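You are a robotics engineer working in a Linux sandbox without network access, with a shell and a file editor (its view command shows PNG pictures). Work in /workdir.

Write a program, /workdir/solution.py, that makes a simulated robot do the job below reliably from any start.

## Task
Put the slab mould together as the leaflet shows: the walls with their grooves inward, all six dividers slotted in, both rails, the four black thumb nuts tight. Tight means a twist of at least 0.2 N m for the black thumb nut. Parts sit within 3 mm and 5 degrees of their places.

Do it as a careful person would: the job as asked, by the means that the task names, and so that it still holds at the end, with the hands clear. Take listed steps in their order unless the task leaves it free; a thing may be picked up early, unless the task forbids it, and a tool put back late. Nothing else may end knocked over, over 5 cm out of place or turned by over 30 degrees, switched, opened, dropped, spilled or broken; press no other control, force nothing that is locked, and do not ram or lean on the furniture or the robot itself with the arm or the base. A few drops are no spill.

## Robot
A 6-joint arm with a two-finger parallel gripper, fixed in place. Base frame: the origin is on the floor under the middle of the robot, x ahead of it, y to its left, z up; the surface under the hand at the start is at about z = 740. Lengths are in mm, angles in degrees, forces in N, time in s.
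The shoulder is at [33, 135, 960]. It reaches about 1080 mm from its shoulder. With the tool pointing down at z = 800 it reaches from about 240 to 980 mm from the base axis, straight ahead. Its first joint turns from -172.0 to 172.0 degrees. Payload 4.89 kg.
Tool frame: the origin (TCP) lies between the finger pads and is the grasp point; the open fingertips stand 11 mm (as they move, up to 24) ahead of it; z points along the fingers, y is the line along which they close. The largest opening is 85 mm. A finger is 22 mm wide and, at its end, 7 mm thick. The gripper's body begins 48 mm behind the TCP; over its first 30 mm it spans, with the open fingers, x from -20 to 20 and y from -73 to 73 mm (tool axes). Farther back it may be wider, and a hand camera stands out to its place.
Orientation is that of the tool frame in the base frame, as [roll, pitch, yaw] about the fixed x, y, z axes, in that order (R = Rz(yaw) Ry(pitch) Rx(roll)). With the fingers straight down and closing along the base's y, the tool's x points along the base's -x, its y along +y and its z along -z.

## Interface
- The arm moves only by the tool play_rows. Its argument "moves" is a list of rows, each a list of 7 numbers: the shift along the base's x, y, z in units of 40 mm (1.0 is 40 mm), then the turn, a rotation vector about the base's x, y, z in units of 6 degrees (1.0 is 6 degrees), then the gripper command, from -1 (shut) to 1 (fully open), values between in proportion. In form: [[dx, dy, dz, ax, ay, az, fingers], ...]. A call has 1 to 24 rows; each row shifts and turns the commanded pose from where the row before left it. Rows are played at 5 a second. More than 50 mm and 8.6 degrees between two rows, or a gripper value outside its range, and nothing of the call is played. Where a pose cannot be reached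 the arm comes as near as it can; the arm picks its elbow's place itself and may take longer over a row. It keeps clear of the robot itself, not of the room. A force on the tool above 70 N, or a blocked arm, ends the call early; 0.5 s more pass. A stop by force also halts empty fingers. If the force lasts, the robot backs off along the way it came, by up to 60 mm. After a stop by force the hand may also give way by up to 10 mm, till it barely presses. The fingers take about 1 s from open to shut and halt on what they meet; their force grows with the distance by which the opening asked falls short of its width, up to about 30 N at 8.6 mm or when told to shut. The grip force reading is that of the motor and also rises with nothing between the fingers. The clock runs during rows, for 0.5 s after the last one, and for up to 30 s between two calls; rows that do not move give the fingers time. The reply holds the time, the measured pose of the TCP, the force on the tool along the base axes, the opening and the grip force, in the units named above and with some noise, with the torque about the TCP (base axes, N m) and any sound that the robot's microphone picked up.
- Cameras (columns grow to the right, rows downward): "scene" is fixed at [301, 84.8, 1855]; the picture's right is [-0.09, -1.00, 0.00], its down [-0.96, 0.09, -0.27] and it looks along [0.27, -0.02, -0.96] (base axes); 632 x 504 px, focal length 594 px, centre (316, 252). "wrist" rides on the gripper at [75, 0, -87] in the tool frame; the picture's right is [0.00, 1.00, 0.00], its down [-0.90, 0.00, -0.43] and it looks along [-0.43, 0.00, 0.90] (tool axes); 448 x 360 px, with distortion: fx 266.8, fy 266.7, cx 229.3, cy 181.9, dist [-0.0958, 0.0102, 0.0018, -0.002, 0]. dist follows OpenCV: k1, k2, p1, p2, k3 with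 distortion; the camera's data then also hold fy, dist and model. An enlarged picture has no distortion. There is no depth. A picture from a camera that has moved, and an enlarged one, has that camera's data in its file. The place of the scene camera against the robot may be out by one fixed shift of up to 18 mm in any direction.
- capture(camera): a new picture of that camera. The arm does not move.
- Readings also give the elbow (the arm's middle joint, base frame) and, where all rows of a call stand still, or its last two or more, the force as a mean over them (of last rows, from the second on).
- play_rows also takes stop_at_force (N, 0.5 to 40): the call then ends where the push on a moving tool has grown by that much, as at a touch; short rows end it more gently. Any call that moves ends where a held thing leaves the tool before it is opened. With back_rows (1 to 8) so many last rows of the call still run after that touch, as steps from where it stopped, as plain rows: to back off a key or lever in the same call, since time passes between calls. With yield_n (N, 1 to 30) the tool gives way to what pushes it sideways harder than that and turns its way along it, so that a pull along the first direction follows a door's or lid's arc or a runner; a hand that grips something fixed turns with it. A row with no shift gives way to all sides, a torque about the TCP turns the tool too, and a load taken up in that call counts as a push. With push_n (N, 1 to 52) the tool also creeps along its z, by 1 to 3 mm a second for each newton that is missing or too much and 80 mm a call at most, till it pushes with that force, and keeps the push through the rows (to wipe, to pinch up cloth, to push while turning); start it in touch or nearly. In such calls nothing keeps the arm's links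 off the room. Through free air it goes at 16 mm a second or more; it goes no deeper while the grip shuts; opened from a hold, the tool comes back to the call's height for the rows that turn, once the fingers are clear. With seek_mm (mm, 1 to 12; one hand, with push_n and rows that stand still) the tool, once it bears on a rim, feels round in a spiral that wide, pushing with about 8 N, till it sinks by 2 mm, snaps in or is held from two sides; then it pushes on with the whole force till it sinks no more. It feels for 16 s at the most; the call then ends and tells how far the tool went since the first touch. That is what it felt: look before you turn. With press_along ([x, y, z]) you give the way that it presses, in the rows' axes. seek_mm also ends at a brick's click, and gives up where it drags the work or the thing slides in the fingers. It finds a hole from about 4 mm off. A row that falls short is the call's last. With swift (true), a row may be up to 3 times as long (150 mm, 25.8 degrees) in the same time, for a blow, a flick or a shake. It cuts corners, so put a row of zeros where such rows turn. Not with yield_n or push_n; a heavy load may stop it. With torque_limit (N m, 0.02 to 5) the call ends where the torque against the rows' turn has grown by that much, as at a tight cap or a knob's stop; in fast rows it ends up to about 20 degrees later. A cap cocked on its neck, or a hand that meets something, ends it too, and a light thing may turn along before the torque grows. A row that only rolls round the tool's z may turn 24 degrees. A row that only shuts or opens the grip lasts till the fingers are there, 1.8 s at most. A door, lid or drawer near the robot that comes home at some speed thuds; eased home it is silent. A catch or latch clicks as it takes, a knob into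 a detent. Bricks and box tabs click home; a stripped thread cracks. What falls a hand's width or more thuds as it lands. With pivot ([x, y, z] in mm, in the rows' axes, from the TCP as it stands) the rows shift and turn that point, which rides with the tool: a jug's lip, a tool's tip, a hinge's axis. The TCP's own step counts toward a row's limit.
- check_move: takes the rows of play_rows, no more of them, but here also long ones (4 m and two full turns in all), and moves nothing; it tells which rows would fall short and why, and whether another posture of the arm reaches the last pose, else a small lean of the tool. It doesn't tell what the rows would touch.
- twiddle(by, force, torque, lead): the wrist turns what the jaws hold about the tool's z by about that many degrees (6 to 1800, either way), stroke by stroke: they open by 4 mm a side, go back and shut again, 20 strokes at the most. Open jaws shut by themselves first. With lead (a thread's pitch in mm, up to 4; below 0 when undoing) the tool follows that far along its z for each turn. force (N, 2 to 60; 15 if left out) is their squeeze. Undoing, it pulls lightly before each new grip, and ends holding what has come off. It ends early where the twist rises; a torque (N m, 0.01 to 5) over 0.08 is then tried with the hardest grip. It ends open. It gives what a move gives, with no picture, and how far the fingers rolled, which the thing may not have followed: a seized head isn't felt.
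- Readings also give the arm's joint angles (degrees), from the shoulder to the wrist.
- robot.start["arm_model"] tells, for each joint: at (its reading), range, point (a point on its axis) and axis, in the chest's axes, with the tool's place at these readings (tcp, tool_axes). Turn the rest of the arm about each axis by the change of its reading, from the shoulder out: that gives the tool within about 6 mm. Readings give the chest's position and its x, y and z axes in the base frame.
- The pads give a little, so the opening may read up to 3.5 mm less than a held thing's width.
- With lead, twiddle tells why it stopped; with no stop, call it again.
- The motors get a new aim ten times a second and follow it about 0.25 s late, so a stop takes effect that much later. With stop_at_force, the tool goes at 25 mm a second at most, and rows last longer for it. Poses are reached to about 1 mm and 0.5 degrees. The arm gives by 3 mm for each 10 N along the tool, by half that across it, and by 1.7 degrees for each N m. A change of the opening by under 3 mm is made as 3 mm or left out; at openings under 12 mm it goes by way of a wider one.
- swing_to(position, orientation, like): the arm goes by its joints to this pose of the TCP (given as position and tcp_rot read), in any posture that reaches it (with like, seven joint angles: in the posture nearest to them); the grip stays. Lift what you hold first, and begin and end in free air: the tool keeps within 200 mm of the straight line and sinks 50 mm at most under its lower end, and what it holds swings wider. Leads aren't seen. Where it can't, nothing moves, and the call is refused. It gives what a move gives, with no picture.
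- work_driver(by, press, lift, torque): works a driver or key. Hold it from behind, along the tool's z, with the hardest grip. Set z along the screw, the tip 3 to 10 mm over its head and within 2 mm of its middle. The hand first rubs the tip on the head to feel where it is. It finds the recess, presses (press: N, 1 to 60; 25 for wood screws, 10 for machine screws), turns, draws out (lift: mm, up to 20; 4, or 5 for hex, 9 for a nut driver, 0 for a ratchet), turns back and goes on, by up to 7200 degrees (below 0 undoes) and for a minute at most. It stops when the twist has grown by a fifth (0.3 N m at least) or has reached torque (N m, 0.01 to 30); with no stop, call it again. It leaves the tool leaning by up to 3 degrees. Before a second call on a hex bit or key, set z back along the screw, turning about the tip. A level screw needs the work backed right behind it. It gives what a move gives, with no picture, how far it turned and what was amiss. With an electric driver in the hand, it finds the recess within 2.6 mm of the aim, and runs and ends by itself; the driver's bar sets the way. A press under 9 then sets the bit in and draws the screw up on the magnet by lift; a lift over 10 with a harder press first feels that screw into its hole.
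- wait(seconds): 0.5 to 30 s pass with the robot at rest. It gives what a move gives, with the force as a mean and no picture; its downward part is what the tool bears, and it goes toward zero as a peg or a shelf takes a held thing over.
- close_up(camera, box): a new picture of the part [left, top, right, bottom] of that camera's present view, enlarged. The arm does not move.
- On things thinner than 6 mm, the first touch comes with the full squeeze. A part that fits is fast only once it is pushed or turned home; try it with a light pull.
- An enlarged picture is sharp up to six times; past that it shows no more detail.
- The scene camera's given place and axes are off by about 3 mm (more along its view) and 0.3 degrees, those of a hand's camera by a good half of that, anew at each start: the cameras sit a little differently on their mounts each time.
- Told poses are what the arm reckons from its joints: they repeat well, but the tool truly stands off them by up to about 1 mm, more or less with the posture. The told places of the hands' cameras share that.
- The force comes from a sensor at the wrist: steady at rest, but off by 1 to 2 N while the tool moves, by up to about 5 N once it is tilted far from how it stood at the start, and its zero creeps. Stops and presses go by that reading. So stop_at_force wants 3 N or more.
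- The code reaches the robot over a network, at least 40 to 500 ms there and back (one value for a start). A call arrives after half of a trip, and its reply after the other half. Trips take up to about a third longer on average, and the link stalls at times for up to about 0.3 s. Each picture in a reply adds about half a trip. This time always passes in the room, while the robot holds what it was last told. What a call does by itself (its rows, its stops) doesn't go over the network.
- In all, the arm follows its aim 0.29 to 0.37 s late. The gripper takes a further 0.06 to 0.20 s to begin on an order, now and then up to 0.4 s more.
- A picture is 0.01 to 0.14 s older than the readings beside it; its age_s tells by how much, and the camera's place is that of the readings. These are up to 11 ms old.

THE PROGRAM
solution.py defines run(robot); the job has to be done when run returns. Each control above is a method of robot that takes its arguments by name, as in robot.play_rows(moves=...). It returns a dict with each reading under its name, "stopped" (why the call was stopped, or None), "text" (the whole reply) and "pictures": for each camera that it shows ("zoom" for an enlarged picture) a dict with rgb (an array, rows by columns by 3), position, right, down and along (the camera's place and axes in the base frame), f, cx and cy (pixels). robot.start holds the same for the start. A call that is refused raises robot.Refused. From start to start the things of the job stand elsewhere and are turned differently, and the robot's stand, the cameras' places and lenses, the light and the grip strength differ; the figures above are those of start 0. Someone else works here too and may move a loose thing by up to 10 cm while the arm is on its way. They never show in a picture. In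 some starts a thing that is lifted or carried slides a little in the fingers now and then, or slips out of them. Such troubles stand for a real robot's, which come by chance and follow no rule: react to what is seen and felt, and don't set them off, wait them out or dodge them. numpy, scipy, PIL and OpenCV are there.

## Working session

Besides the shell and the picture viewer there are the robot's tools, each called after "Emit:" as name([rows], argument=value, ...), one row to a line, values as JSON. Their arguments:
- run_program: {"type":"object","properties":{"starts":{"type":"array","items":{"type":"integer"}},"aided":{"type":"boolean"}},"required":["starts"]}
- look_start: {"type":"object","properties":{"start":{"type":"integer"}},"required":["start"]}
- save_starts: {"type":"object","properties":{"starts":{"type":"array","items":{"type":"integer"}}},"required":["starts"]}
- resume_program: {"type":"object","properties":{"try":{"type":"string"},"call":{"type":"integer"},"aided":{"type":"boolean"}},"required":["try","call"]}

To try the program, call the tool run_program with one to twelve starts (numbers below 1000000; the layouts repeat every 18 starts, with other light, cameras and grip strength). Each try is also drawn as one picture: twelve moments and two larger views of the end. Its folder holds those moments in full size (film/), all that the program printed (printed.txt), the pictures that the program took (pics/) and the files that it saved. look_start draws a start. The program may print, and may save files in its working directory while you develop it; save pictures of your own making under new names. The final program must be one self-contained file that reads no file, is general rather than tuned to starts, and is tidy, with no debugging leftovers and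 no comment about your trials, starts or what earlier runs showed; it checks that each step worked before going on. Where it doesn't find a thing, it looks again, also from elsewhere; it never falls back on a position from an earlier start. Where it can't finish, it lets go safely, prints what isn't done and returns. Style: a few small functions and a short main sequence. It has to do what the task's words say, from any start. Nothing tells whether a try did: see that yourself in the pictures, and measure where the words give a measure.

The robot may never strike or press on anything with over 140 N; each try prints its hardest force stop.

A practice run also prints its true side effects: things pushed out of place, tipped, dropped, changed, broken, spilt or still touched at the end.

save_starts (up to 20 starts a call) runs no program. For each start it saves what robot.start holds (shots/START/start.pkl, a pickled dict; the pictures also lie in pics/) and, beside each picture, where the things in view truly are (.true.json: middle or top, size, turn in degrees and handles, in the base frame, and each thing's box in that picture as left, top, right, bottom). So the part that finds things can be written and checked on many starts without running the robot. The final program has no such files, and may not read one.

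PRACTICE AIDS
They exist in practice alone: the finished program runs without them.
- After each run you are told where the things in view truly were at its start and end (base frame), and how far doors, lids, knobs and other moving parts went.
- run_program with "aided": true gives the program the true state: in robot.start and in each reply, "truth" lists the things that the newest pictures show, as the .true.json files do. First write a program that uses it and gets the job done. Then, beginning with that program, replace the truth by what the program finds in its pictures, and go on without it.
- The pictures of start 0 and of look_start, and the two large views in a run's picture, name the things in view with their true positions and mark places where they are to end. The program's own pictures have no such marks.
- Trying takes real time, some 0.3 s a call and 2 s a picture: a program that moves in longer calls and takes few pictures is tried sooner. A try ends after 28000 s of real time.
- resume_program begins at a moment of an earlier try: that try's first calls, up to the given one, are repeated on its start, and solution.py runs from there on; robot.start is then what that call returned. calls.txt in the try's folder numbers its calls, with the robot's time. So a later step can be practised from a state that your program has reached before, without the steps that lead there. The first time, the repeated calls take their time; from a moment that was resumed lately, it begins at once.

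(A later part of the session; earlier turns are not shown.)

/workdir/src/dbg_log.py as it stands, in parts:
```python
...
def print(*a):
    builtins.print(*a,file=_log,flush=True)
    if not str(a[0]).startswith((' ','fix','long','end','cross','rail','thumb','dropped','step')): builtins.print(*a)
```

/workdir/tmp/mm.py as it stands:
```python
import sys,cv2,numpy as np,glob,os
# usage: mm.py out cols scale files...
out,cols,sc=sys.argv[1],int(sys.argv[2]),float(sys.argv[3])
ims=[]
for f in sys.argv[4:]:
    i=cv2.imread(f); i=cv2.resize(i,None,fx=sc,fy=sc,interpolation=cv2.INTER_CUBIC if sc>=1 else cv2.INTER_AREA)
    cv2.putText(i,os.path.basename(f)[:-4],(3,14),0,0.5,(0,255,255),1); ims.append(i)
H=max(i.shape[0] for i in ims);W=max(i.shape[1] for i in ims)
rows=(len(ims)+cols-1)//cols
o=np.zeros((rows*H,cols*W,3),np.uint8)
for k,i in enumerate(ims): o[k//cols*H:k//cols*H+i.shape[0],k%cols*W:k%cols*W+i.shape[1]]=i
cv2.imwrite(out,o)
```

```bash
cd /workdir; cat src/g_hand.py src/h_job.py
```

```text
# ---------------------------------------------------------------- taking parts up and putting them down

class Handler(Bench):
    """held is the kind of part in the fingers. gripped is its pose in the tool's frame as taken, grip as last seen."""

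    grip = gripped = None

    def holding(self):
        return self.held is not None and self.arm.state['grip_width'] > 2.0

    def choose(self, shape, T, grips, goals=()):
        """The handiest of those grips on the part at T, away from earlier snags. A handy one has to reach a goal."""
        arm, best = self.arm, Grip(np.inf, None, None, 0)
        for grip in sorted(grips, key=lambda one: one.cost):
            if grip.cost >= best.cost:
                break
            tool = T @ grip.before
            if arm.reaches(tool):
                room = self.room_for(tool, grip.opening)
                handy = grip.handy and any(arm.reaches(goal @ grip.after) for goal in goals)
                cost = grip.cost + 5 * bool(goals and not handy) + abs(arm.joints(tool)[1]) / 1000
                cost += max(0, 6 - room) + 20 * (room < 1.5)
                cost += sum(max(0, 8 - norm(grip.tips(T)[:, None] - tips, axis=2).min() / 5) for tips in self.snags)
                if cost < best.cost and self.admits(tool):
                    best = grip._replace(cost=cost, handy=handy)
                    note = round(room, 1), round(cost, 1), grip.width, handy, round(180 - tilt_of(tool)), grip.before[:3, 3].round()  # dbg
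        if best.before is None:
            raise Trouble('there is no way to grip the %s' % shape.name)
        print('  grip', *note)  # dbg
        return best

    def sight_loose(self, shape, T):
        """Finds an upright part closely from where the hand stands, and for a wall which side its grooves are on."""
        arm, sigma = self.arm, (5, 5, 0.05, 0.1, 0.1, 0.01) if shape is NUT else (5, 5, 0.4, 0.1, 0.1, 3)
        blockers, middle = arm.fingers() + [(kind.boxes, K) for kind, K in self.parts()], pose(z=-shape.size[2] / 2)
        views = arm.look(alone(shape), T, blockers, margin=20)
        found, share = find(alone(shape), T, views, blockers, 8.0, sigma)
        if shape in DIVIDERS and share < 0.9:  # it may lean, and its rack may have shifted
            print('  lean', untwist(inv(T) @ found).round(1), round(share, 2))  # dbg
            leans = [T @ middle @ pose(roll=roll) @ inv(middle) for roll in (0, -6, 6)]
            fits = [find(alone(shape), lean, views, blockers, 15.0, (5, 5, 0.4, 2, 0.1, 3)) for lean in leans]
            found, share = max(fits, key=lambda one: one[1])
            print('  lean', untwist(inv(T) @ found).round(1), round(share, 2))  # dbg
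            found = level(found @ middle, found[2, 3])
        if shape in WALLS and share > 0.5:
            print('  sides', [round(float(filled(shape, found @ pose(yaw=turn), views)), 2) for turn in (0, 180)])  # dbg
            found = min((found, found @ pose(yaw=180)), key=lambda way: filled(shape, way, views))
            found, share = find(alone(shape), found, views, blockers, 2.0, sigma)
        print('  loose', untwist(inv(T) @ found).round(2), [round(float(share), 2)], len(views))  # dbg
        if share < (0.55 if shape is NUT else 0.7):
            raise Trouble('the %s is not as it was' % shape.name)
        return found

    def sight_held(self):
        """Finds how the part sits in the fingers; says whether it has slid since the last look."""
        arm, shape, blockers = self.arm, self.held, self.arm.fingers()
        views = arm.look(alone(shape), arm.pose @ self.gripped, blockers, margin=25)
        T, share = find_slid(shape, arm.pose @ self.gripped, arm.pose[:3, 3], views, blockers)
        print('  held', untwist(inv(arm.pose @ self.gripped) @ T).round(2), round(share, 2), arm.state['grip_width'], arm.state['clock'])  # dbg
        if share < 0.4 or not self.holding():
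            arm.grip(0.0)
            raise Trouble('the %s does not show in the fingers' % shape.name)
        change, self.grip = untwist(inv(arm.pose @ self.grip) @ T), inv(arm.pose) @ T
        return (abs(change[::2]) > (0.6, 3.5, 0.8)).any()

    def take(self, shape, T, grip, beyond=0.0):
        """Closes the fingers on the lost part at T. They go that far beyond the grip, or down to what it lies on."""
        arm, tool = self.arm, T @ grip.before
        arm.opening, start = grip.opening, tool @ pose(z=-50)
        if norm(untwist(inv(arm.pose) @ above(start)) / (100, 100, 100, 15, 15, 15)) > 1:
            self.travel(above(start))
        arm.move(above(start), start)
        self.snags.append(grip.tips(T))
        if not arm.feel(tool @ pose(z=-4), step=4.0):
            raise Trouble('the fingers met something')
        if not arm.move(tool @ pose(z=beyond), step=1.0, stop_at_force=4):
            arm.move(arm.pose @ pose(z=-2.2))
        arm.locate()
        off = untwist(inv(tool) @ arm.pose)
        self.grip = self.gripped = inv(grip.after @ twist(off * [1, 0, 1, 0, 1, 0]))
        width = arm.grip(grip.width - 10 if grip.width > 40 else 0.0)
        print('  closed', arm.state['grip_width'], arm.state['force'], arm.state['grasp_force'], off.round(2))  # dbg
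        if abs(width - grip.width) > 2.5:
            arm.grip(grip.opening)
            raise Trouble('the fingers missed the %s' % shape.name)
        self.held, self.snags, arm.opening = self.lost.pop()[0], [], 0.0

    def pick(self, shape, seat):
        """Lifts the nearest loose part of that kind; says whether it can be seated as it is held."""
        arm, goals, grips = self.arm, ways_round(shape, self.base @ seat), list(grips_of(shape))
        found = sorted((norm((T - self.base)[:2, 3]), k) for k, (kind, T) in enumerate(self.loose) if kind is shape)
        self.lost.append(self.loose.pop(found[0][1]) if found else (shape, self.base))
        if not found:
            raise Trouble('a %s is missing' % shape.name)
        T = self.lost[-1][1]
        grip = self.choose(shape, T, grips, goals)
        arm.opening = grip.opening
        self.travel(above(T @ grip.before))
        T = self.sight_loose(shape, T)
        grip = self.choose(shape, T, grips, goals)
        self.take(shape, T, grip)
        arm.move(raised(arm.pose, 30), step=10.0, rest=0)
        return grip.handy

    def release(self):
        arm, self.held = self.arm, None
        arm.grip(arm.state['grip_width'] + 12)
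        arm.move(arm.pose @ pose(z=-38), step=12.0, rest=0)

    def set_down(self):
        """Puts the held part on a clear spot of the bench, as nearly upright as the hand can."""
        arm, shape, height = self.arm, self.held, self.held.size[2]
        lie = lie_for(shape, self.grip) @ pose(z=height / 2)
        lie, upright = raised(lie, -apply(lie, grid_over(shape.hull[0]))[:, 2].min()), tilt_of(lie) < 1
        for tool in (spot @ lie @ inv(self.grip) for spot in self.spots(shape)):
            if self.room_for(raised(tool, 20), 60) > 8 and self.admits(tool):
                break
        else:
            raise Stuck('there is no room to put the %s down' % shape.name)
        self.travel(above(tool))
        arm.move(raised(tool, 35))
        if not self.holding():
            raise Trouble('the %s has left the fingers' % shape.name)
        arm.feel(raised(tool, -15), step=2.0, force=4)
        sunk = TABLE + height - shape.hold[1] - arm.lowest
        print('  down', round(tilt_of(lie)), round(sunk, 1), (arm.pose - tool)[:3, 3].round(1), tool[:3, 3].round())  # dbg
        loosen = upright and (sunk > 8 or shape in DIVIDERS)
        if loosen or not upright:
            arm.move(raised(arm.pose, 1.5))
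        if loosen:  # it finds its feet between the fingers, which then steady it by its top
            arm.grip(max(13.0, shape.size[1] + 5))
            arm.feel(raised(arm.pose, sunk - 1.5), step=5.0)
            arm.grip(0.0)
        (self.loose if upright else self.lost).append((shape, level(arm.pose @ self.grip, TABLE + height)))
        self.release()

    def topple(self):
        """A part held by its top and bottom falls over between the fingers as they open, pointing a little upward."""
        arm, shape, height = self.arm, self.held, self.held.size[2]
        swing, gap = {LONG_WALL: (120, 22), END_WALL: (115, 22)}.get(shape, (103, 12))
        x, y, _ = apply(inv(self.board), arm.foot)
        spot = apply(self.board, (x, y + 400, 180 - 242 * np.cos(np.radians(swing))))
        place = pose(*spot, arm.joints(downward(*spot, 0))[0])
        ways = [[place @ pose(pitch=pitch) @ downward(0, 0, 0, side) for pitch in (0, swing)] for side in (90, -90)]
        down, up = max(ways, key=lambda way: (way[1] @ self.grip)[2, 2])
        self.travel(down)
        arm.move(*arm.between(arm.pose, up))
        arm.grip(height + gap)
        width = arm.grip(0.0)
        print('  toppled', width)  # dbg
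        if width < height - 5:
            falls = [self.grip @ pose(z=-height, roll=roll) @ pose(z=height) for roll in (90, -90)]
            self.grip = min(falls, key=lambda T: T[2, 2])
            self.grip[1, 3] = 0
        arm.move(*arm.between(arm.pose, down))

    def drag(self, shape, T):
        """Presses the shut fingers on a part that they have no room to grip, and draws it into the open."""
        arm, points = self.arm, apply(T, grid_over(shape.hull[0], 12))
        shift, middle = way_out(points, yaw_of(T), self.obstacles(flat=True)), points.mean(0)
        self.snags.append(middle[None])
        tools = [downward(*middle[:2], points[:, 2].max() + tip_of(0) + 10, yaw) for yaw in range(0, 360, 15)]
        tools.sort(key=lambda tool: -min(self.room_for(pose(*k * shift) @ tool, 0.0) for k in (0, 0.5, 1)))
        for tool in filter(self.admits, tools):
            arm.opening = 0.0
            self.travel(above(tool))
            arm.move(raised(tool, 15))
            if not arm.feel(raised(arm.pose, TABLE + 1 - arm.lowest)) and arm.pose[2, 3] < tool[2, 3]:
                arm.move(pose(*shift) @ arm.pose, step=5.0, rest=0, push_n=7)
            print('  drag', middle.round(), shift.round(), (arm.pose - tool)[:3, 3].round(1), arm.state['force'], arm.state['stopped'])  # dbg
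            return

    def retrieve(self, wary):
        """Finds the part lost last. Unless it stands upright, or if wary, puts it where it is easier to take."""
        arm, (shape, near) = self.arm, self.lost[-1]
        T = self.hunt(shape, near)
        self.lost[-1] = shape, T
        if len(self.snags) % 5 == 2 and apply(T, shape.hull[0])[:, 2].mean() < TABLE + 25:
            return self.drag(shape, T)
        rest = min((TABLE + shape.size[2], shape.rest, FLOOR + shape.size[2]), key=lambda z: abs(z - T[2, 3]))
        if not wary and tilt_of(T) < (15 if shape is NUT else 10) and abs(rest - T[2, 3]) < 4:
            self.loose.append((self.lost.pop()[0], level(T, rest)))
            return
        self.take(shape, T, self.choose(shape, T, pinches_of(T) if shape is NUT else grabs_of(shape, T)), beyond=4.0)
        if not arm.feel(raised(arm.pose, 50), step=5.0, force=18):
            self.lost.append((shape, T))
            self.release()
            raise Trouble('the %s is caught' % shape.name)
        arm.move(raised(above(arm.pose), 45), rest=0)
        if shape in WALLS + DIVIDERS and abs(self.grip[1, 2]) > 0.7 and abs(inv(self.grip)[0, 3]) < 6:
            self.topple()
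        self.set_down()

    def free_hand(self):
        """After a trouble: puts down what the hand still holds, or notes where it lost it, and draws the hand back."""
        arm = self.arm
        if self.holding():
            self.set_down()
        elif self.held:
            self.lost.append((self.held, arm.pose))
            self.held = None
        if arm.pose[2, 3] < CARRY - 30:
            arm.move(arm.pose @ pose(z=-30), step=12.0, rest=0)
        arm.move(above(arm.pose), rest=0)


# ---------------------------------------------------------------- putting the mould together

class Job(Handler):
    def turn_for(self, seat):
        """The way round in which the held part is easiest to bring into the seat."""
        ways = [(way, self.base @ way @ inv(self.grip)) for way in ways_round(self.held, seat)]
        ways.sort(key=lambda way: abs(self.arm.joints(way[1])[1]))
        return next((way for way, tool in ways if self.gets_to(tool)), ways[0][0])

    def aim(self, seat, slide):
        """Holds the part just over its seat. Gives the tool's pose for the seated part."""
        arm, tool = self.arm, self.base @ seat @ inv(self.grip)
        if self.held is NUT:
            for corner in way_round(apply(inv(self.base), arm.pose[:3, 3])[:2], seat[:2, 3]):
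                self.travel(above(pose(*self.base[:3, :2] @ (corner - seat[:2, 3])) @ tool))
            self.travel(above(tool))
            self.sight_held()
        else:
            inward = -unit(self.base[:3, :2] @ seat[:2, 3])
            self.travel(above(pose(*(35 * inward - 30 * tool[:3, 0])) @ tool))
            self.sight_held()
            arm.move(above(pose(*(25 * inward + 25 * tool[:3, 0])) @ tool), rest=3)
        self.sight_mould(arm.fingers() + [(self.held.boxes, arm.pose @ self.grip)], WALLS + (LONG_DIVIDER, RAIL))
        for _ in range(3):
            tool = self.base @ seat @ inv(self.grip)
            arm.move(raised(tool, max(slide + 25, arm.pose[2, 3] - tool[2, 3])), rest=0)
            arm.feel(raised(tool, slide + 7), step=5.0)
            arm.settle(raised(tool, slide + 7))
            if not self.sight_held():
                break
        return tool

    def lower(self, tool, slide):
        """Slides the held part down to that tool pose, feeling round where it catches; says whether it went in."""
        arm = self.arm

        def height():
            return arm.pose[2, 3] - tool[2, 3]

        for goal, step, force in ((slide - 7, 1.0, 6), (-1, 3.0, 7), (-1, 3.0, 9)):
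            if height() > 6 and not arm.feel(raised(arm.pose, goal - height()), step, force) and height() > 8:
                print('  rim', (arm.pose - tool)[:3, 3].round(1), arm.state['force'])  # dbg
                arm.play(arm.still(5), push_n=8, seek_mm=2)
                print('  seek', (arm.pose - tool)[:3, 3].round(1), arm.state['force'], (arm.state['stopped'] or '')[17:50])  # dbg
            if height() > slide - 3:
                return False
        if height() > 8 and self.held in DIVIDERS:
            raise Trouble('the %s jams' % self.held.name)
        print('  lower', not arm.state['stopped'], untwist(arm.pose @ inv(tool))[3:].round(2), (arm.pose - tool)[:3, 3].round(2), arm.state['force'], arm.state['torque'])  # dbg
        return True

    def screw(self, seat):
        """Turns the nut under the hand down until it is tight; says whether it is."""
        arm, self.held = self.arm, None
        start = self.base @ seat @ pose(z=5.5) @ inv(self.gripped)
        for _ in range(8):
            arm.read(arm.ask('twiddle', by=1800, lead=1.0, torque=0.35))
            print('  twiddle', untwist(inv(start) @ arm.pose).round(1), arm.state['stopped'], arm.state['fingers rolled'], arm.state['strokes'])  # dbg
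            arm.opening, tight = NUT.size[1] + 12, 'torque asked for' in (arm.state['stopped'] or '')
            if tight:
                break
            arm.move(*arm.between(arm.pose, start))
        arm.move(raised(arm.pose, 30), step=12.0, rest=0)
        return tight

    def press_home(self, seat):
        """Presses on the middle of a part with shut fingers; says whether its top is as low as the seat's."""
        arm, top = self.arm, (self.base @ seat)[:3, 3]
        arm.opening = 0.0
        over = downward(*top + (0, 0, tip_of(0)), yaw_of(arm.pose))
        arm.move(raised(over, max(arm.lowest - top[2], 12)), rest=4)
        for force in (6, 15):
            touched = not arm.feel(raised(arm.pose, top[2] - 9 - arm.lowest), step=2.5, force=force)
            down = touched and abs(arm.lowest - top[2]) < 2.5
            print('  press', touched, round(arm.lowest - top[2], 1))  # dbg
            arm.move(raised(arm.pose, 15), rest=0)
            if down:
                return True
        return False

    def fit_part(self, shape, seat, mate, slide):
        """Takes a part of that kind and puts it into the seat."""
        if not self.pick(shape, seat):
            raise Trouble('the %s needs a better grip' % shape.name)
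        seat = self.turn_for(seat_between(seat, [part for part in self.placed if part[0] is mate]))
        if not any(self.lower(self.aim(seat, slide), slide) for _ in range(2)):
            raise Trouble('the %s does not go in' % shape.name)
        self.lost.append((shape, self.base @ seat))
        if shape is not NUT:
            self.release()
        elif not self.screw(seat):
            raise Trouble('the nut does not get tight')
        if not self.press_home(seat):
            raise Trouble('the %s is not down in its seat' % shape.name)
        self.placed.append((self.lost.pop()[0], seat))

    def complete(self, shape, seat, mate, slide):
        """Fills one seat, and sets right whatever goes wrong on the way."""
        for attempt in range(30):
            try:
                self.free_hand()
                if self.astray and not self.find_base(self.sweep()):
                    raise Trouble('the mould does not show')
                if self.lost:
                    self.retrieve(wary=attempt % 6 > 2)
                    continue
                if attempt or mate and self.placed[-1][0] is mate:
                    self.inspect()
                return self.fit_part(shape, seat, mate, slide)
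            except Trouble as trouble:
                print('%s: %s' % (shape.name, trouble))
        raise Stuck('the %s will not go into its place' % shape.name)

    def let_go(self):
        """Ends with nothing in the hand, and the hand well clear."""
        for action in (self.free_hand, self.free_hand, lambda: self.arm.move(raised(above(self.arm.pose), 80))):
            with suppress(Trouble, Stuck):
                action()


def run(robot):
    job = Job(robot)
    try:
        job.survey()
        for step in SEATS:
            print('step', step[0].name, job.arm.state['clock'])  # dbg
            job.complete(*step)
        print('The mould is together and its nuts are tight.')
    except Exception as reason:
        print('Stopped: %s. Not in place: %s.' % (reason, ', '.join(step[0].name for step in SEATS[len(job.placed):])))
    job.let_go()
```

```bash
cd /workdir; cat tmp/ex.py; cat src/dbg_log.py src/dbg_draw.py src/dbg_inject.py; ls runs/036_start173 | head -50; grep -n "step thumb" runs/036_start173/log.txt; 
```

```text
import json,sys,re,cv2,glob,numpy as np
src=''.join(open(f).read() for f in sorted(glob.glob('/workdir/src/[a-z]_*.py')))+open('/workdir/src/dbg_draw.py').read()
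exec(src); np.set_printoptions(suppress=True,precision=2,linewidth=200)
def getfix(run):
    l=[l for l in open(run+'/log.txt') if l.startswith('fix')][-1]
    return twist(np.array([float(x) for x in re.findall(r'-?\d+\.?\d*',l)][:6]))
def view(run,k,grey=np.zeros(3)):
    f='%s/pics/%03d_zoom'%(run,k); d=json.load(open(f+'.json')); d['rgb']=cv2.imread(f+'.png')[...,::-1]
    return View(d,grey,getfix(run))
def getgrey(run):
    fs=sorted(int(f.split('/')[-1].split('_')[0]) for f in glob.glob(run+'/pics/*_zoom.png'))[:3]
    vs=[view(run,k) for k in fs]
    for v in vs: v.rgb=v.rgb[:v.horizon]
    return grey_of(vs)


import os,time
np.set_printoptions(suppress=True,linewidth=200)
_fit=fit; _n=[0]
def fit(pieces,T,views,blockers,sigma):
    T2,share=_fit(pieces,T,views,blockers,sigma)
    if views and views[0].f>300 and (SAVE_ALL or share<0.7):
        _n[0]+=1
        cv2.imwrite('fit%03d_%s_%02d.jpg'%(_n[0],pieces[-1][0].name.replace(' ','')+str(len(pieces)),int(share*99)),montage([overlay(pieces,T2,v,blockers) for v in views],3))
    return T2,share
SAVE_ALL=False
import sys,builtins
_log=open('log.txt','w')
def print(*a):
    builtins.print(*a,file=_log,flush=True)
    if not str(a[0]).startswith((' ','fix','long','end','cross','rail','thumb','dropped','step')): builtins.print(*a)


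def overlay(pieces,T,view,blockers=(),sc=1,span=0.4):
    im=cv2.resize(np.clip(view.rgb,0,255).astype(np.uint8)[...,::-1],None,fx=sc,fy=sc,interpolation=cv2.INTER_CUBIC)
    for t in traces_of(pieces,T,[view],blockers,1.0):
        at,w=t.pick(T,span)
        for uv,a,ww,mm in zip(t.uv,at,w,t.mm):
            ok=ww>0.3 and abs(a)<max(0.4/mm,1)
            p=(uv+0.5)*sc-0.5
            cv2.circle(im,(int(p[0]*16),int(p[1]*16)),12,(0,200,0) if ok else (0,0,255),-1,cv2.LINE_AA,4)
    return im
def montage(ims,cols):
    H=max(i.shape[0] for i in ims);W=max(i.shape[1] for i in ims)
    o=np.zeros(((len(ims)+cols-1)//cols*H,cols*W,3),np.uint8)
    for k,i in enumerate(ims): o[k//cols*H:k//cols*H+i.shape[0],k%cols*W:k%cols*W+i.shape[1]]=i
    return o


# injects slips out of the fingers at random moments of a carry
_start=int(os.getcwd().split('start')[-1]); _rng=np.random.default_rng(_start); _S=dict(n=None,drops=0,job=None,truth={})
P_DROP,MAX_DROPS,ROWS=0.3,4,(2,20)
_take=Handler.take
def take(self,shape,T,grip,beyond=0.0):
    _S['n']=None; _S['job']=self
    _take(self,shape,T,grip,beyond)
    if _S['drops']<MAX_DROPS and _rng.random()<(P_DROP/3 if beyond else P_DROP): _S['n']=int(_rng.integers(*ROWS))
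Handler.take=take
_play=Arm.play
def play(self,rows,**options):
    job=_S['job']
    if _S['n'] is None or options or not job.held: return _play(self,rows,**options)
    if len(rows)<=_S['n']:
        _S['n']-=len(rows); return _play(self,rows)
    n=_S['n']; _S['n']=None; _S['drops']+=1
    rows=rows[:n+3]+self.still(max(0,n+3-len(rows)))
    w=(self.state['grip_width']+12)/42.5-1
    rows=[r if k<max(n-2,0) else r[:6]+[w] for k,r in enumerate(rows)]
    try: _play(self,rows); _play(self,self.still(5))
    except Trouble: pass
    print('  DROP',self.pose[:3,3].round(),apply(inv(job.base),self.pose[:3,3]).round())
    raise Trouble('injected')
Arm.play=play
_ask=Arm.ask; _KEYS=set()
def ask(self,control,**a):
    r=_ask(self,control,**a)
    if control=='close_up' and _S.get('hunting'): _S['seen'].extend(r.get('truth',[]))
    if control!='close_up' and ('force' in (r.get('stopped') or '') and 'stop_at_force' not in a or 'blocked' in (r.get('stopped') or '')): print('  HARD',r['stopped'][:100],r['position'],r['force'])
    if control=='close_up': _S['last']=r.get('truth',[])
    if control not in ('close_up','check_move'):
        for k in r:
            if k.startswith('out of reach'): print('  SHORT',str(r[k])[:90],np.round(r['position']),sys._getframe(4).f_code.co_name)
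    return r
Arm.ask=ask
_hunt=Bench.hunt
def hunt(self,shape,near):
    _S['hunting']=True; _S['seen']=[]; T=None
    try:
        T=_hunt(self,shape,near); return T
    finally:
        _S['hunting']=False
        known=[apply(K,(0,0,-shape.size[2]/2)) for s,K in self.parts() if s is shape]
        ts={tuple(np.round(t['centre'])):t for t in _S['seen'] if t['name'].endswith(shape.name) and not any(norm(np.array(t['centre'])-k)<9 for k in known)}
        print('  truth',[([int(v) for v in c],round(t['tilt']),apply(inv(self.base),c).round().astype(int).tolist()) for c,t in list(ts.items())[:2]])
Bench.hunt=hunt
_screw=Job.screw
def screw(self,seat):
    r=_screw(self,seat); _S.setdefault('nuts',[]).append((seat,self.gripped)); return r
Job.screw=screw
_let_go=Job.let_go
def let_go(self):
    if len(self.placed)==16 and RETIGHT:
        arm=self.arm
        for seat,g in _S['nuts'][-4:]:
            tool=self.base@seat@inv(g); arm.opening=37.; self.travel(above(tool)); arm.move(raised(tool,20)); arm.feel(tool)
            arm.read(arm.ask('twiddle',by=360,lead=1.0,torque=0.2)); print('  again',arm.state['fingers rolled'],arm.state['strokes'],arm.state['stopped'][:90])
            arm.move(raised(arm.pose,30),step=12.,rest=0)
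        print(' '+arm.state['text'][:0])
    _let_go(self)
Job.let_go=let_go
RETIGHT=_start%4==0

import pickle
_sl=Handler.sight_loose
def sight_loose(self,shape,T):
    found=None
    try:
        found=_sl(self,shape,T); return found
    finally:
        F=T if found is None else found; c=apply(F,(0,0,-shape.size[2]/2))
        ts=sorted((norm(np.array(t['centre'])-c),k,t) for k,t in enumerate(_S['last']) if t['name'].endswith(shape.name))
        if ts and shape is not NUT:
            e=apply(inv(F),ts[0][2]['centre'])[:2]
            if found is None or abs(e).max()>1.7 or ts[0][2]['tilt']>2: print('  lerr',e.round(1),ts[0][2]['tilt'])
Handler.sight_loose=sight_loose
calls.txt
film
film.png
fit001_longdivider1_23.jpg
fit002_longdivider1_64.jpg
fit003_longdivider1_58.jpg
fit004_longdivider1_42.jpg
fit005_longdivider1_22.jpg
fit006_crossdivider1_46.jpg
fit007_crossdivider1_43.jpg
fit008_crossdivider1_44.jpg
fit009_crossdivider1_55.jpg
fit010_crossdivider1_45.jpg
fit011_endwall1_66.jpg
fit012_thumbnut1_55.jpg
fit013_thumbnut1_62.jpg
fit014_rail9_51.jpg
fit015_thumbnut1_67.jpg
log.txt
pics
printed.txt
solution.py
320:step thumb nut 2584.6
```

```bash
cd /workdir; awk '/step thumb/{f=1} f' runs/036_start173/log.txt | head -60 | cut -c1-200; echo ------; awk '/step thumb/{f=1} f' runs/036_start165/log.txt | grep -v "settle\|twiddle\|mould \|seen" | cut -c1-160 | head -120
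```

```text
step thumb nut 2584.6
  grip 5.8 0.2 25.0 True 0 [ 0.  0. 10.]
  loose [-3.82 -5.21 -0.    0.02  0.01  0.  ] [0.56] 1
  grip 6.1 0.1 25.0 True 0 [ 0.  0. 10.]
  closed 24.8 [1.5, 1.0, 0.2] 23.3 [-0.19 -0.06  0.26  0.12  0.04  0.15]
  held [-1.91  0.55  0.06 -0.   -0.    0.  ] 0.63 24.8 2620.1
  mould [-0.35  0.09 -0.05  0.   -0.   -0.01] 0.52 4
  settle [-0.02  0.11 -0.01  0.01 -0.04  0.05] 3
  held [-1.89  0.66 -0.04 -0.   -0.    0.  ] 0.68 24.8 2635.7
  rim [ 0.1 -0.3 14.7] [1.6, 1.4, 1.0]
  seek [ 1.3  1.7 10.4] [2.4, 5.1, 6.0] 
  rim [ 1.3  1.2 10.5] [1.5, 0.7, 1.6]
  seek [ 0.5  0.4 10.7] [2.8, -1.3, 7.4] 
  rim [ 0.1  0.9 10.8] [0.8, 1.8, 1.8]
  seek [-0.6  1.6 10.4] [1.9, -1.9, 7.3] 
  lower True [-0.84  0.36 -1.18] [-0.6   1.64 10.43] [1.9, -1.9, 7.3] [-0.31, 0.12, -0.04]
  twiddle [   1.4    2.    -1.8    0.2    0.9 -120.1] the grip shut on nothing 420.0 3
  twiddle [  1.6   0.2   0.2   0.3   0.6 154.1] None 870.0 8
  twiddle [ 2.7  0.6  1.2  0.2  0.4 13.2] it turns too hard, or the strokes slip, at about 0.09 N m 720.0 9
  twiddle [  3.5   0.7  -0.1   0.9   0.8 151. ] None 870.0 8
  twiddle [  4.8   0.6   0.   -0.2   0.6 149.6] None 1050.0 7
  twiddle [  5.1   0.9   0.3   0.1  -0.2 151.1] None 870.0 8
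  twiddle [ 5.1  0.7  0.   0.2  0.1 36.2] it turns too hard, or the strokes slip, at about 0.09 N m 531.0 8
  twiddle [ 5.3  0.6  0.1  0.4  0.3 39.5] it turns too hard, or the strokes slip, at about 0.08 N m 531.0 8
thumb nut: the nut does not get tight
  hunt 0 [ 654.6 -141.6  859. ] 86 0.02 [1, 1, 1, 1] False
  hunt 0 [ 636.7 -145.7  863.8] 56 0.01 [1, 1, 1, 1] False
  hunt 1 [764.5 772.  748.9] 31 0.11 [1, 1, 1] True
  hunt 1 [813.8 778.6 748.4] 59 0.04 [1, 1, 1] True
  hunt 2 [525.1  91.4 772.8] 41 0.49 [1, 1, 1, 1] True
  truth []
  grip 0.0 25.9 25.0 False 42 [-0. -1. 11.]
thumb nut: the fingers met something
  SHORT row 1 (row 1: the arm would meet the robot's body; short by 5.0 mm and 0.0 degrees) [477.  80. 839.] free_hand
  SHORT row 1 (row 1: the arm would meet the robot's body; short by 28.0 mm and 0.0 degrees) [477.  80. 844.] free_hand
  SHORT row 1 (row 1: the arm would meet the robot's body; short by 30.0 mm and 0.0 degrees) [477.  80. 844.] travel
  SHORT row 1 (row 1: the arm would meet the robot's body; short by 30.0 mm and 0.0 degrees) [477.  80. 844.] travel
  SHORT row 1 (row 1: the arm would meet the robot's body; short by 30.0 mm and 0.0 degrees) [477.  80. 844.] travel
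  SHORT row 1 (row 1: the arm would meet the robot's body; short by 30.0 mm and 0.0 degrees) [477.  80. 844.] travel
  hunt 0 [505.4 210.5 778.4] 21 -0.04 [1, 1, 1, 1] True
  hunt 0 [512.8 205.4 775.5] 21 -0.03 [1, 1, 1, 1] True
  hunt 1 [230.1  57.1 763. ] 132 0.02 [1, 1, 1] True
  hunt 1 [186.1 102.  777.3] 94 0.07 [1, 1, 1, 1] False
  hunt 2 [525.3  90.7 770.6] 35 0.49 [1, 1, 1, 1] True
  truth []
  grip 0.0 34.0 25.0 False 42 [ 1.  2. 11.]
  HARD stopped in row 6: the force on the tool passed its limit at 70 N (the readings are from after the st [482.7, 73.7, 844.1] [1.9, 2.9, 1.7]
thumb nut: stopped in row 6: the force on the tool passed its limit at 70 N (the readings are from after the stop)
  SHORT row 1 (row 1: the arm would meet the robot's body; short by 9.0 mm and 0.0 degrees) [483.  74. 845.] free_hand
  hunt 0 [625.8 285.1 859.9] 47 0.01 [1, 1, 1, 1] False
  hunt 0 [620.  282.8 853.9] 86 0.0 [1, 1, 1, 1] False
  hunt 1 [218.8 619.  735. ] 158 0.04 [1, 1, 1, 1] True
  hunt 1 [218.4 583.9 743.2] 131 0.04 [1, 1, 1, 1] True
  hunt 2 [526.3  91.3 773.6] 39 0.46 [1, 1, 1, 1] True
  truth []
  grip 0.0 33.4 25.0 False 42 [-0.  1. 11.]
  HARD stopped in row 6: the force on the tool passed its limit at 70 N (the readings are from after the st [482.8, 74.4, 844.7] [3.1, 2.8, 2.5]
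thumb nut: stopped in row 6: the force on the tool passed its limit at 70 N (the readings are from after the stop)
  SHORT row 1 (row 1: the arm would meet the robot's body; short by 7.0 mm and 0.0 degrees) [482.  74. 846.] free_hand
  hunt 0 [610.7 291.2 868.1] 49 0.03 [1, 1, 1, 1] False
------
step thumb nut 1287.9
  grip 6.2 0.0 25.0 True 0 [ 0.  0. 10.]
  loose [ 0.3  -0.18 -0.02  0.03  0.01  0.  ] [0.94] 1
  grip 6.1 0.0 25.0 True 0 [ 0.  0. 10.]
  closed 25.1 [0.7, 0.1, -0.4] 20.7 [-0.07  0.54 -0.58 -0.28  0.1   0.17]
  held [-0.39  0.66 -0.43 -0.   -0.    0.  ] 1.0 25.1 1321.0
  held [-0.34  0.55 -0.31 -0.   -0.    0.  ] 1.0 25.1 1348.7
  lower False [-0.07 -0.23 -0.  ] [ 0.15 -0.03  4.99] [0.8, 0.2, 1.1] [0.05, 0.12, -0.01]
  press True -0.1
 OFF 13 true base ([480.0, -217.0], 144.0)
step thumb nut 1537.0
  grip 6.2 0.0 25.0 True 0 [ 0.  0. 10.]
  loose [-0.04 -0.08 -0.02  0.02  0.01  0.  ] [0.9] 1
  grip 6.1 0.0 25.0 True 0 [ 0.  0. 10.]
  closed 26.0 [1.0, 0.3, -0.6] 20.9 [ 0.12 -0.07 -0.4  -0.    0.   -0.14]
  held [-0.46  0.87 -1.55  0.    0.    0.  ] 0.98 26.0 1565.9
  held [-0.46  0.85 -1.53  0.    0.    0.  ] 0.98 26.0 1596.6
  lower False [-0.12 -0.28 -0.05] [0.57 0.4  5.12] [0.8, 0.3, 0.0] [-0.03, 0.1, 0.01]
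  press True -0.0
 OFF 14 true base ([480.0, -216.0], 144.0)
step thumb nut 1793.5
  grip 6.2 6.2 25.0 False 6 [ 0. -2. 11.]
  loose [ 0.33  0.44 -0.02  0.02  0.    0.  ] [0.93] 1
  grip 6.1 6.2 25.0 False 6 [ 0. -2. 11.]
  closed 26.0 [1.6, 0.1, -0.3] 21.3 [ 0.11 -0.36 -0.38 -0.04 -0.06  0.21]
thumb nut: the thumb nut needs a better grip
  down 0 -0.8 [-0.7 -0.5  0.4] [609. -38. 767.]
  grip 6.2 0.0 25.0 True 0 [ 0.  0. 10.]
  loose [ 0.35 -0.02 -0.02 -0.03  0.    0.  ] [0.88] 1
  grip 6.1 0.0 25.0 True 0 [ 0.  0. 10.]
  closed 26.0 [1.2, 0.4, 0.0] 20.9 [ 0.13  0.82 -0.49 -0.07 -0.14  0.22]
  DROP [606. -37. 905.] [   5. -219.  145.]
thumb nut: injected
  hunt 0 [606.7 -37.7 748. ] 6 0.75 [1, 1, 1, 1] True
  truth [([606, -37, 748], 0, [5, -219, -11])]
  grip 6.2 0.0 25.0 True 0 [ 0.  0. 10.]
  loose [ 0.84  0.2  -0.02  0.01 -0.02  0.  ] [0.94] 1
  grip 6.1 0.0 25.0 True 0 [ 0.  0. 10.]
  closed 26.0 [1.6, 0.2, -0.4] 20.2 [-0.05  0.06 -0.7  -0.02 -0.08  0.07]
  held [ 0.8   0.44 -1.44  0.    0.    0.  ] 1.0 25.7 1972.2
  held [ 0.81  0.45 -1.47  0.    0.    0.  ] 0.98 25.7 1999.6
  lower False [-0.27  0.18 -0.03] [0.31 0.16 4.59] [1.6, 0.6, 0.0] [-0.1, 0.21, 0.0]
  press True -0.4
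 OFF 15 true base ([480.0, -216.0], 144.0)
step thumb nut 2207.8
  grip 6.2 9.8 25.0 False 24 [ 4. -7. 13.]
  loose [-0.24  0.24 -0.03 -0.01 -0.    0.  ] [0.85] 1
  grip 6.2 9.8 25.0 False 24 [ 4. -7. 13.]
  closed 26.0 [1.5, 0.2, -0.1] 20.5 [-0.91 -0.86 -0.07  0.02  0.39 -0.33]
thumb nut: the thumb nut needs a better grip
  down 0 -1.2 [-0.3  0.7  0.3] [614. -35. 769.]
  grip 6.2 0.0 25.0 True 0 [ 0.  0. 10.]
  loose [-0.37 -0.07 -0.02 -0.03  0.    0.  ] [0.89] 1
  grip 6.1 0.0 25.0 True 0 [ 0.  0. 10.]
  closed 25.1 [1.8, 0.1, -0.2] 20.6 [ 0.45 -0.2   0.47 -0.02  0.05 -0.03]
  DROP [630. -93. 905.] [ -48. -188.  146.]
thumb nut: injected
  hunt 0 [611.5 -90.8 749.6] 177 1.15 [1, 1, 1, 1] True
  truth []
  grip 5.9 47.1 25.0 False 42 [  6.  -6. -26.]
  closed 25.7 [2.0, 1.3, -1.1] 20.9 [ 0.32  0.41  4.33 -0.05 -0.2   0.09]
  down 94 1.9 [0.6 0.3 0.5] [620. -31. 765.]
  hunt 0 [602.4 -41.4 746.5] 74 0.48 [1, 1, 1, 1] True
  hunt 0 [ 629.1 -209.4  827. ] 176 0.02 [1, 1, 1, 1] True
  hunt 1 [601.6 -40.2 750.8] 82 0.44 [1, 1, 1, 1] True
  hunt 1 [994.2 -87.7 748.6] 26 0.14 [1, 1, 1, 1] True
  hunt 2 [601.7 -39.6 750. ] 75 0.44 [1, 1, 1, 1] True
  truth []
  grip 6.1 11.1 25.0 False 42 [-14.   3.   9.]
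  closed 26.0 [3.3, 2.0, -1.7] 20.8 [-0.31 -0.4   3.44  0.01  0.14  0.15]
  down 0 2.2 [-0.2  0.3  3.4] [611. -27. 762.]
  grip 6.2 0.0 25.0 True 0 [ 0.  0. 10.]
  loose [-4.87 -0.16 -0.02  0.03 -0.02 -0.  ] [0.69] 1
  grip 6.1 0.0 25.0 True 0 [ 0.  0. 10.]
  closed 26.0 [1.7, 0.2, -1.0] 20.6 [-0.72 -0.26  0.01 -0.28  0.24  0.2 ]
  held [  0.08  -0.63 -13.69   0.    -0.    -0.  ] 0.26 26.0 2742.9
thumb nut: the thumb nut does not show in the fingers
  down 0 0.3 [-0.  -1.  -0.3] [608. -39. 766.]
  grip 6.2 0.0 25.0 True 0 [ 0.  0. 10.]
  loose [-0.23 -0.08 -0.02  0.03 -0.    0.  ] [0.64] 1
  grip 6.1 0.0 25.0 True 0 [ 0.  0. 10.]
  closed 26.0 [1.9, 0.7, -1.2] 20.7 [-0.31  0.11  0.14  0.21 -0.05 -0.14]
  held [ -2.34   0.29 -10.35   0.     0.    -0.  ] 0.26 26.0 2799.8
thumb nut: the thumb nut does not show in the fingers
  down 0 0.2 [-0.3  0.3 -0.1] [608. -39. 766.]
  grip 6.2 0.0 25.0 True 0 [ 0.  0. 10.]
  loose [-0.08 -0.09 -0.02  0.02 -0.02 -0.  ] [0.71] 1
  grip 6.1 0.0 25.0 True 0 [ 0.  0. 10.]
  closed 26.0 [1.5, 0.6, -1.3] 20.8 [-0.13  0.03  0.14  0.1   0.03  0.22]
  DROP [ 675. -205.  905.] [-150. -124.  146.]
thumb nut: injected
  hunt 0 [ 642.6 -169.6  750.4] 174 0.86 [1, 1, 1, 1] True
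  truth []
  grip 3.3 48.0 25.0 False 42 [  9.  -7. -22.]
  closed 26.0 [2.6, 1.3, 1.8] 20.3 [ 1.21  0.3   3.73 -0.14  0.46 -0.1 ]
  down 92 1.2 [-0.3 -0.3 -0.5] [617. -31. 766.]
  hunt 0 [605.5 -49.5 746.8] 76 0.47 [1, 1, 1, 1] True
  hunt 0 [441.6 -72.4 826.8] 179 0.01 [1, 1, 1, 1] True
  hunt 1 [605.  -48.8 750.9] 84 0.46 [1, 1, 1, 1] True
  hunt 1 [ 633.  -261.8  747.5] 68 0.08 [1, 1, 1, 1] True
  hunt 2 [608.3 -45.3 752.7] 89 0.58 [1, 1, 1, 1] True
  truth []
  grip 6.3 21.5 25.0 False 28 [ -9. -17.   0.]
  closed 25.1 [0.2, -0.8, -0.3] 21.0 [-0.49  0.23  4.23  0.05  0.05 -0.  ]
  down 20 1.5 [-0.   0.   0.8] [597. -32. 765.]
  hunt 0 [605.6 -39.2 748.1] 6 0.69 [1, 1, 1, 1] True
  truth []
  grip 7.7 -0.0 25.0 False 0 [ 1.  0. 11.]
  closed 25.1 [1.5, 0.0, -0.8] 21.5 [ 0.1  -0.97  4.   -0.42 -0.24 -0.12]
  down 0 2.4 [ 0.3 -0.3  1. ] [607. -37. 763.]
  grip 6.2 0.0 25.0 True 0 [ 0.  0. 10.]
  loose [-1.45 -0.3  -0.02 -0.03  0.    0.  ] [0.97] 1
  grip 6.1 0.0 25.0 True 0 [ 0.  0. 10.]
  closed 26.0 [1.0, 0.3, -1.3] 20.5 [ 0.67 -0.05  0.34 -0.08 -0.35 -0.4 ]
thumb nut: stopped in row 5: the held thing left the tool
  hunt 0 [553.4 -26.5 746.1] 79 0.42 [1, 1, 1, 1] True
  hunt 0 [523.8 144.  748. ] 132 0.04 [1, 1, 1, 1] True
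  hunt 1 [1185.2    4.5  737.1] 136 0.33 [1, 1, 1, 1] True
  hunt 1 [1152.6   36.2  735.6] 146 0.3 [1, 1, 1, 1] True
  hunt 2 [554.1 -25.8 746.2] 78 0.42 [1, 1, 1, 1] True
```

```bash
cd /workdir; ls runs/036_start165/fit*thumb*; python3 tmp/mm.py tmp/a.png 3 1 runs/036_start173/fit012* runs/036_start173/fit013* runs/036_start173/fit015* $(ls runs/036_start165/fit*thumb* | head -6); python3 -c "
import cv2; print(cv2.imread('/workdir/tmp/a.png').shape)"
```

```text
runs/036_start165/fit008_thumbnut1_68.jpg
runs/036_start165/fit009_thumbnut1_25.jpg
runs/036_start165/fit010_thumbnut1_63.jpg
runs/036_start165/fit011_thumbnut1_25.jpg
runs/036_start165/fit012_thumbnut1_17.jpg
runs/036_start165/fit013_thumbnut1_31.jpg
runs/036_start165/fit014_thumbnut1_26.jpg
runs/036_start165/fit015_thumbnut1_29.jpg
runs/036_start165/fit016_thumbnut1_32.jpg
runs/036_start165/fit017_thumbnut1_21.jpg
runs/036_start165/fit018_thumbnut1_22.jpg
runs/036_start165/fit019_thumbnut1_22.jpg
runs/036_start165/fit020_thumbnut1_00.jpg
runs/036_start165/fit021_thumbnut1_28.jpg
(1074, 4032, 3)
```

```bash
cd /workdir; cat > tmp/cr.py <<'E'
import sys,cv2,numpy as np
out=sys.argv[1]; cols=int(sys.argv[2]); ims=[]
for f in sys.argv[3:]:
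    im=cv2.imread(f)[:360,:448].copy()
    cv2.putText(im,f.split('start')[-1][:28],(3,14),0,0.45,(0,255,255),1)
    ims.append(im)
o=np.zeros(((len(ims)+cols-1)//cols*360,cols*448,3),np.uint8)
for k,i in enumerate(ims): o[k//cols*360:k//cols*360+i.shape[0],k%cols*448:k%cols*448+i.shape[1]]=i
cv2.imwrite(out,o)
E
python3 -c "
import cv2; print(cv2.imread('/workdir/runs/036_start173/fit012_thumbnut1_55.jpg').shape, cv2.imread('/workdir/runs/036_start165/fit008_thumbnut1_68.jpg').shape)"
python3 tmp/cr.py tmp/a.png 3 runs/036_start173/fit012* runs/036_start173/fit013* runs/036_start173/fit015* $(ls runs/036_start165/fit*thumb* | head -6)
```

```text
(358, 1344, 3) (358, 1344, 3)
```

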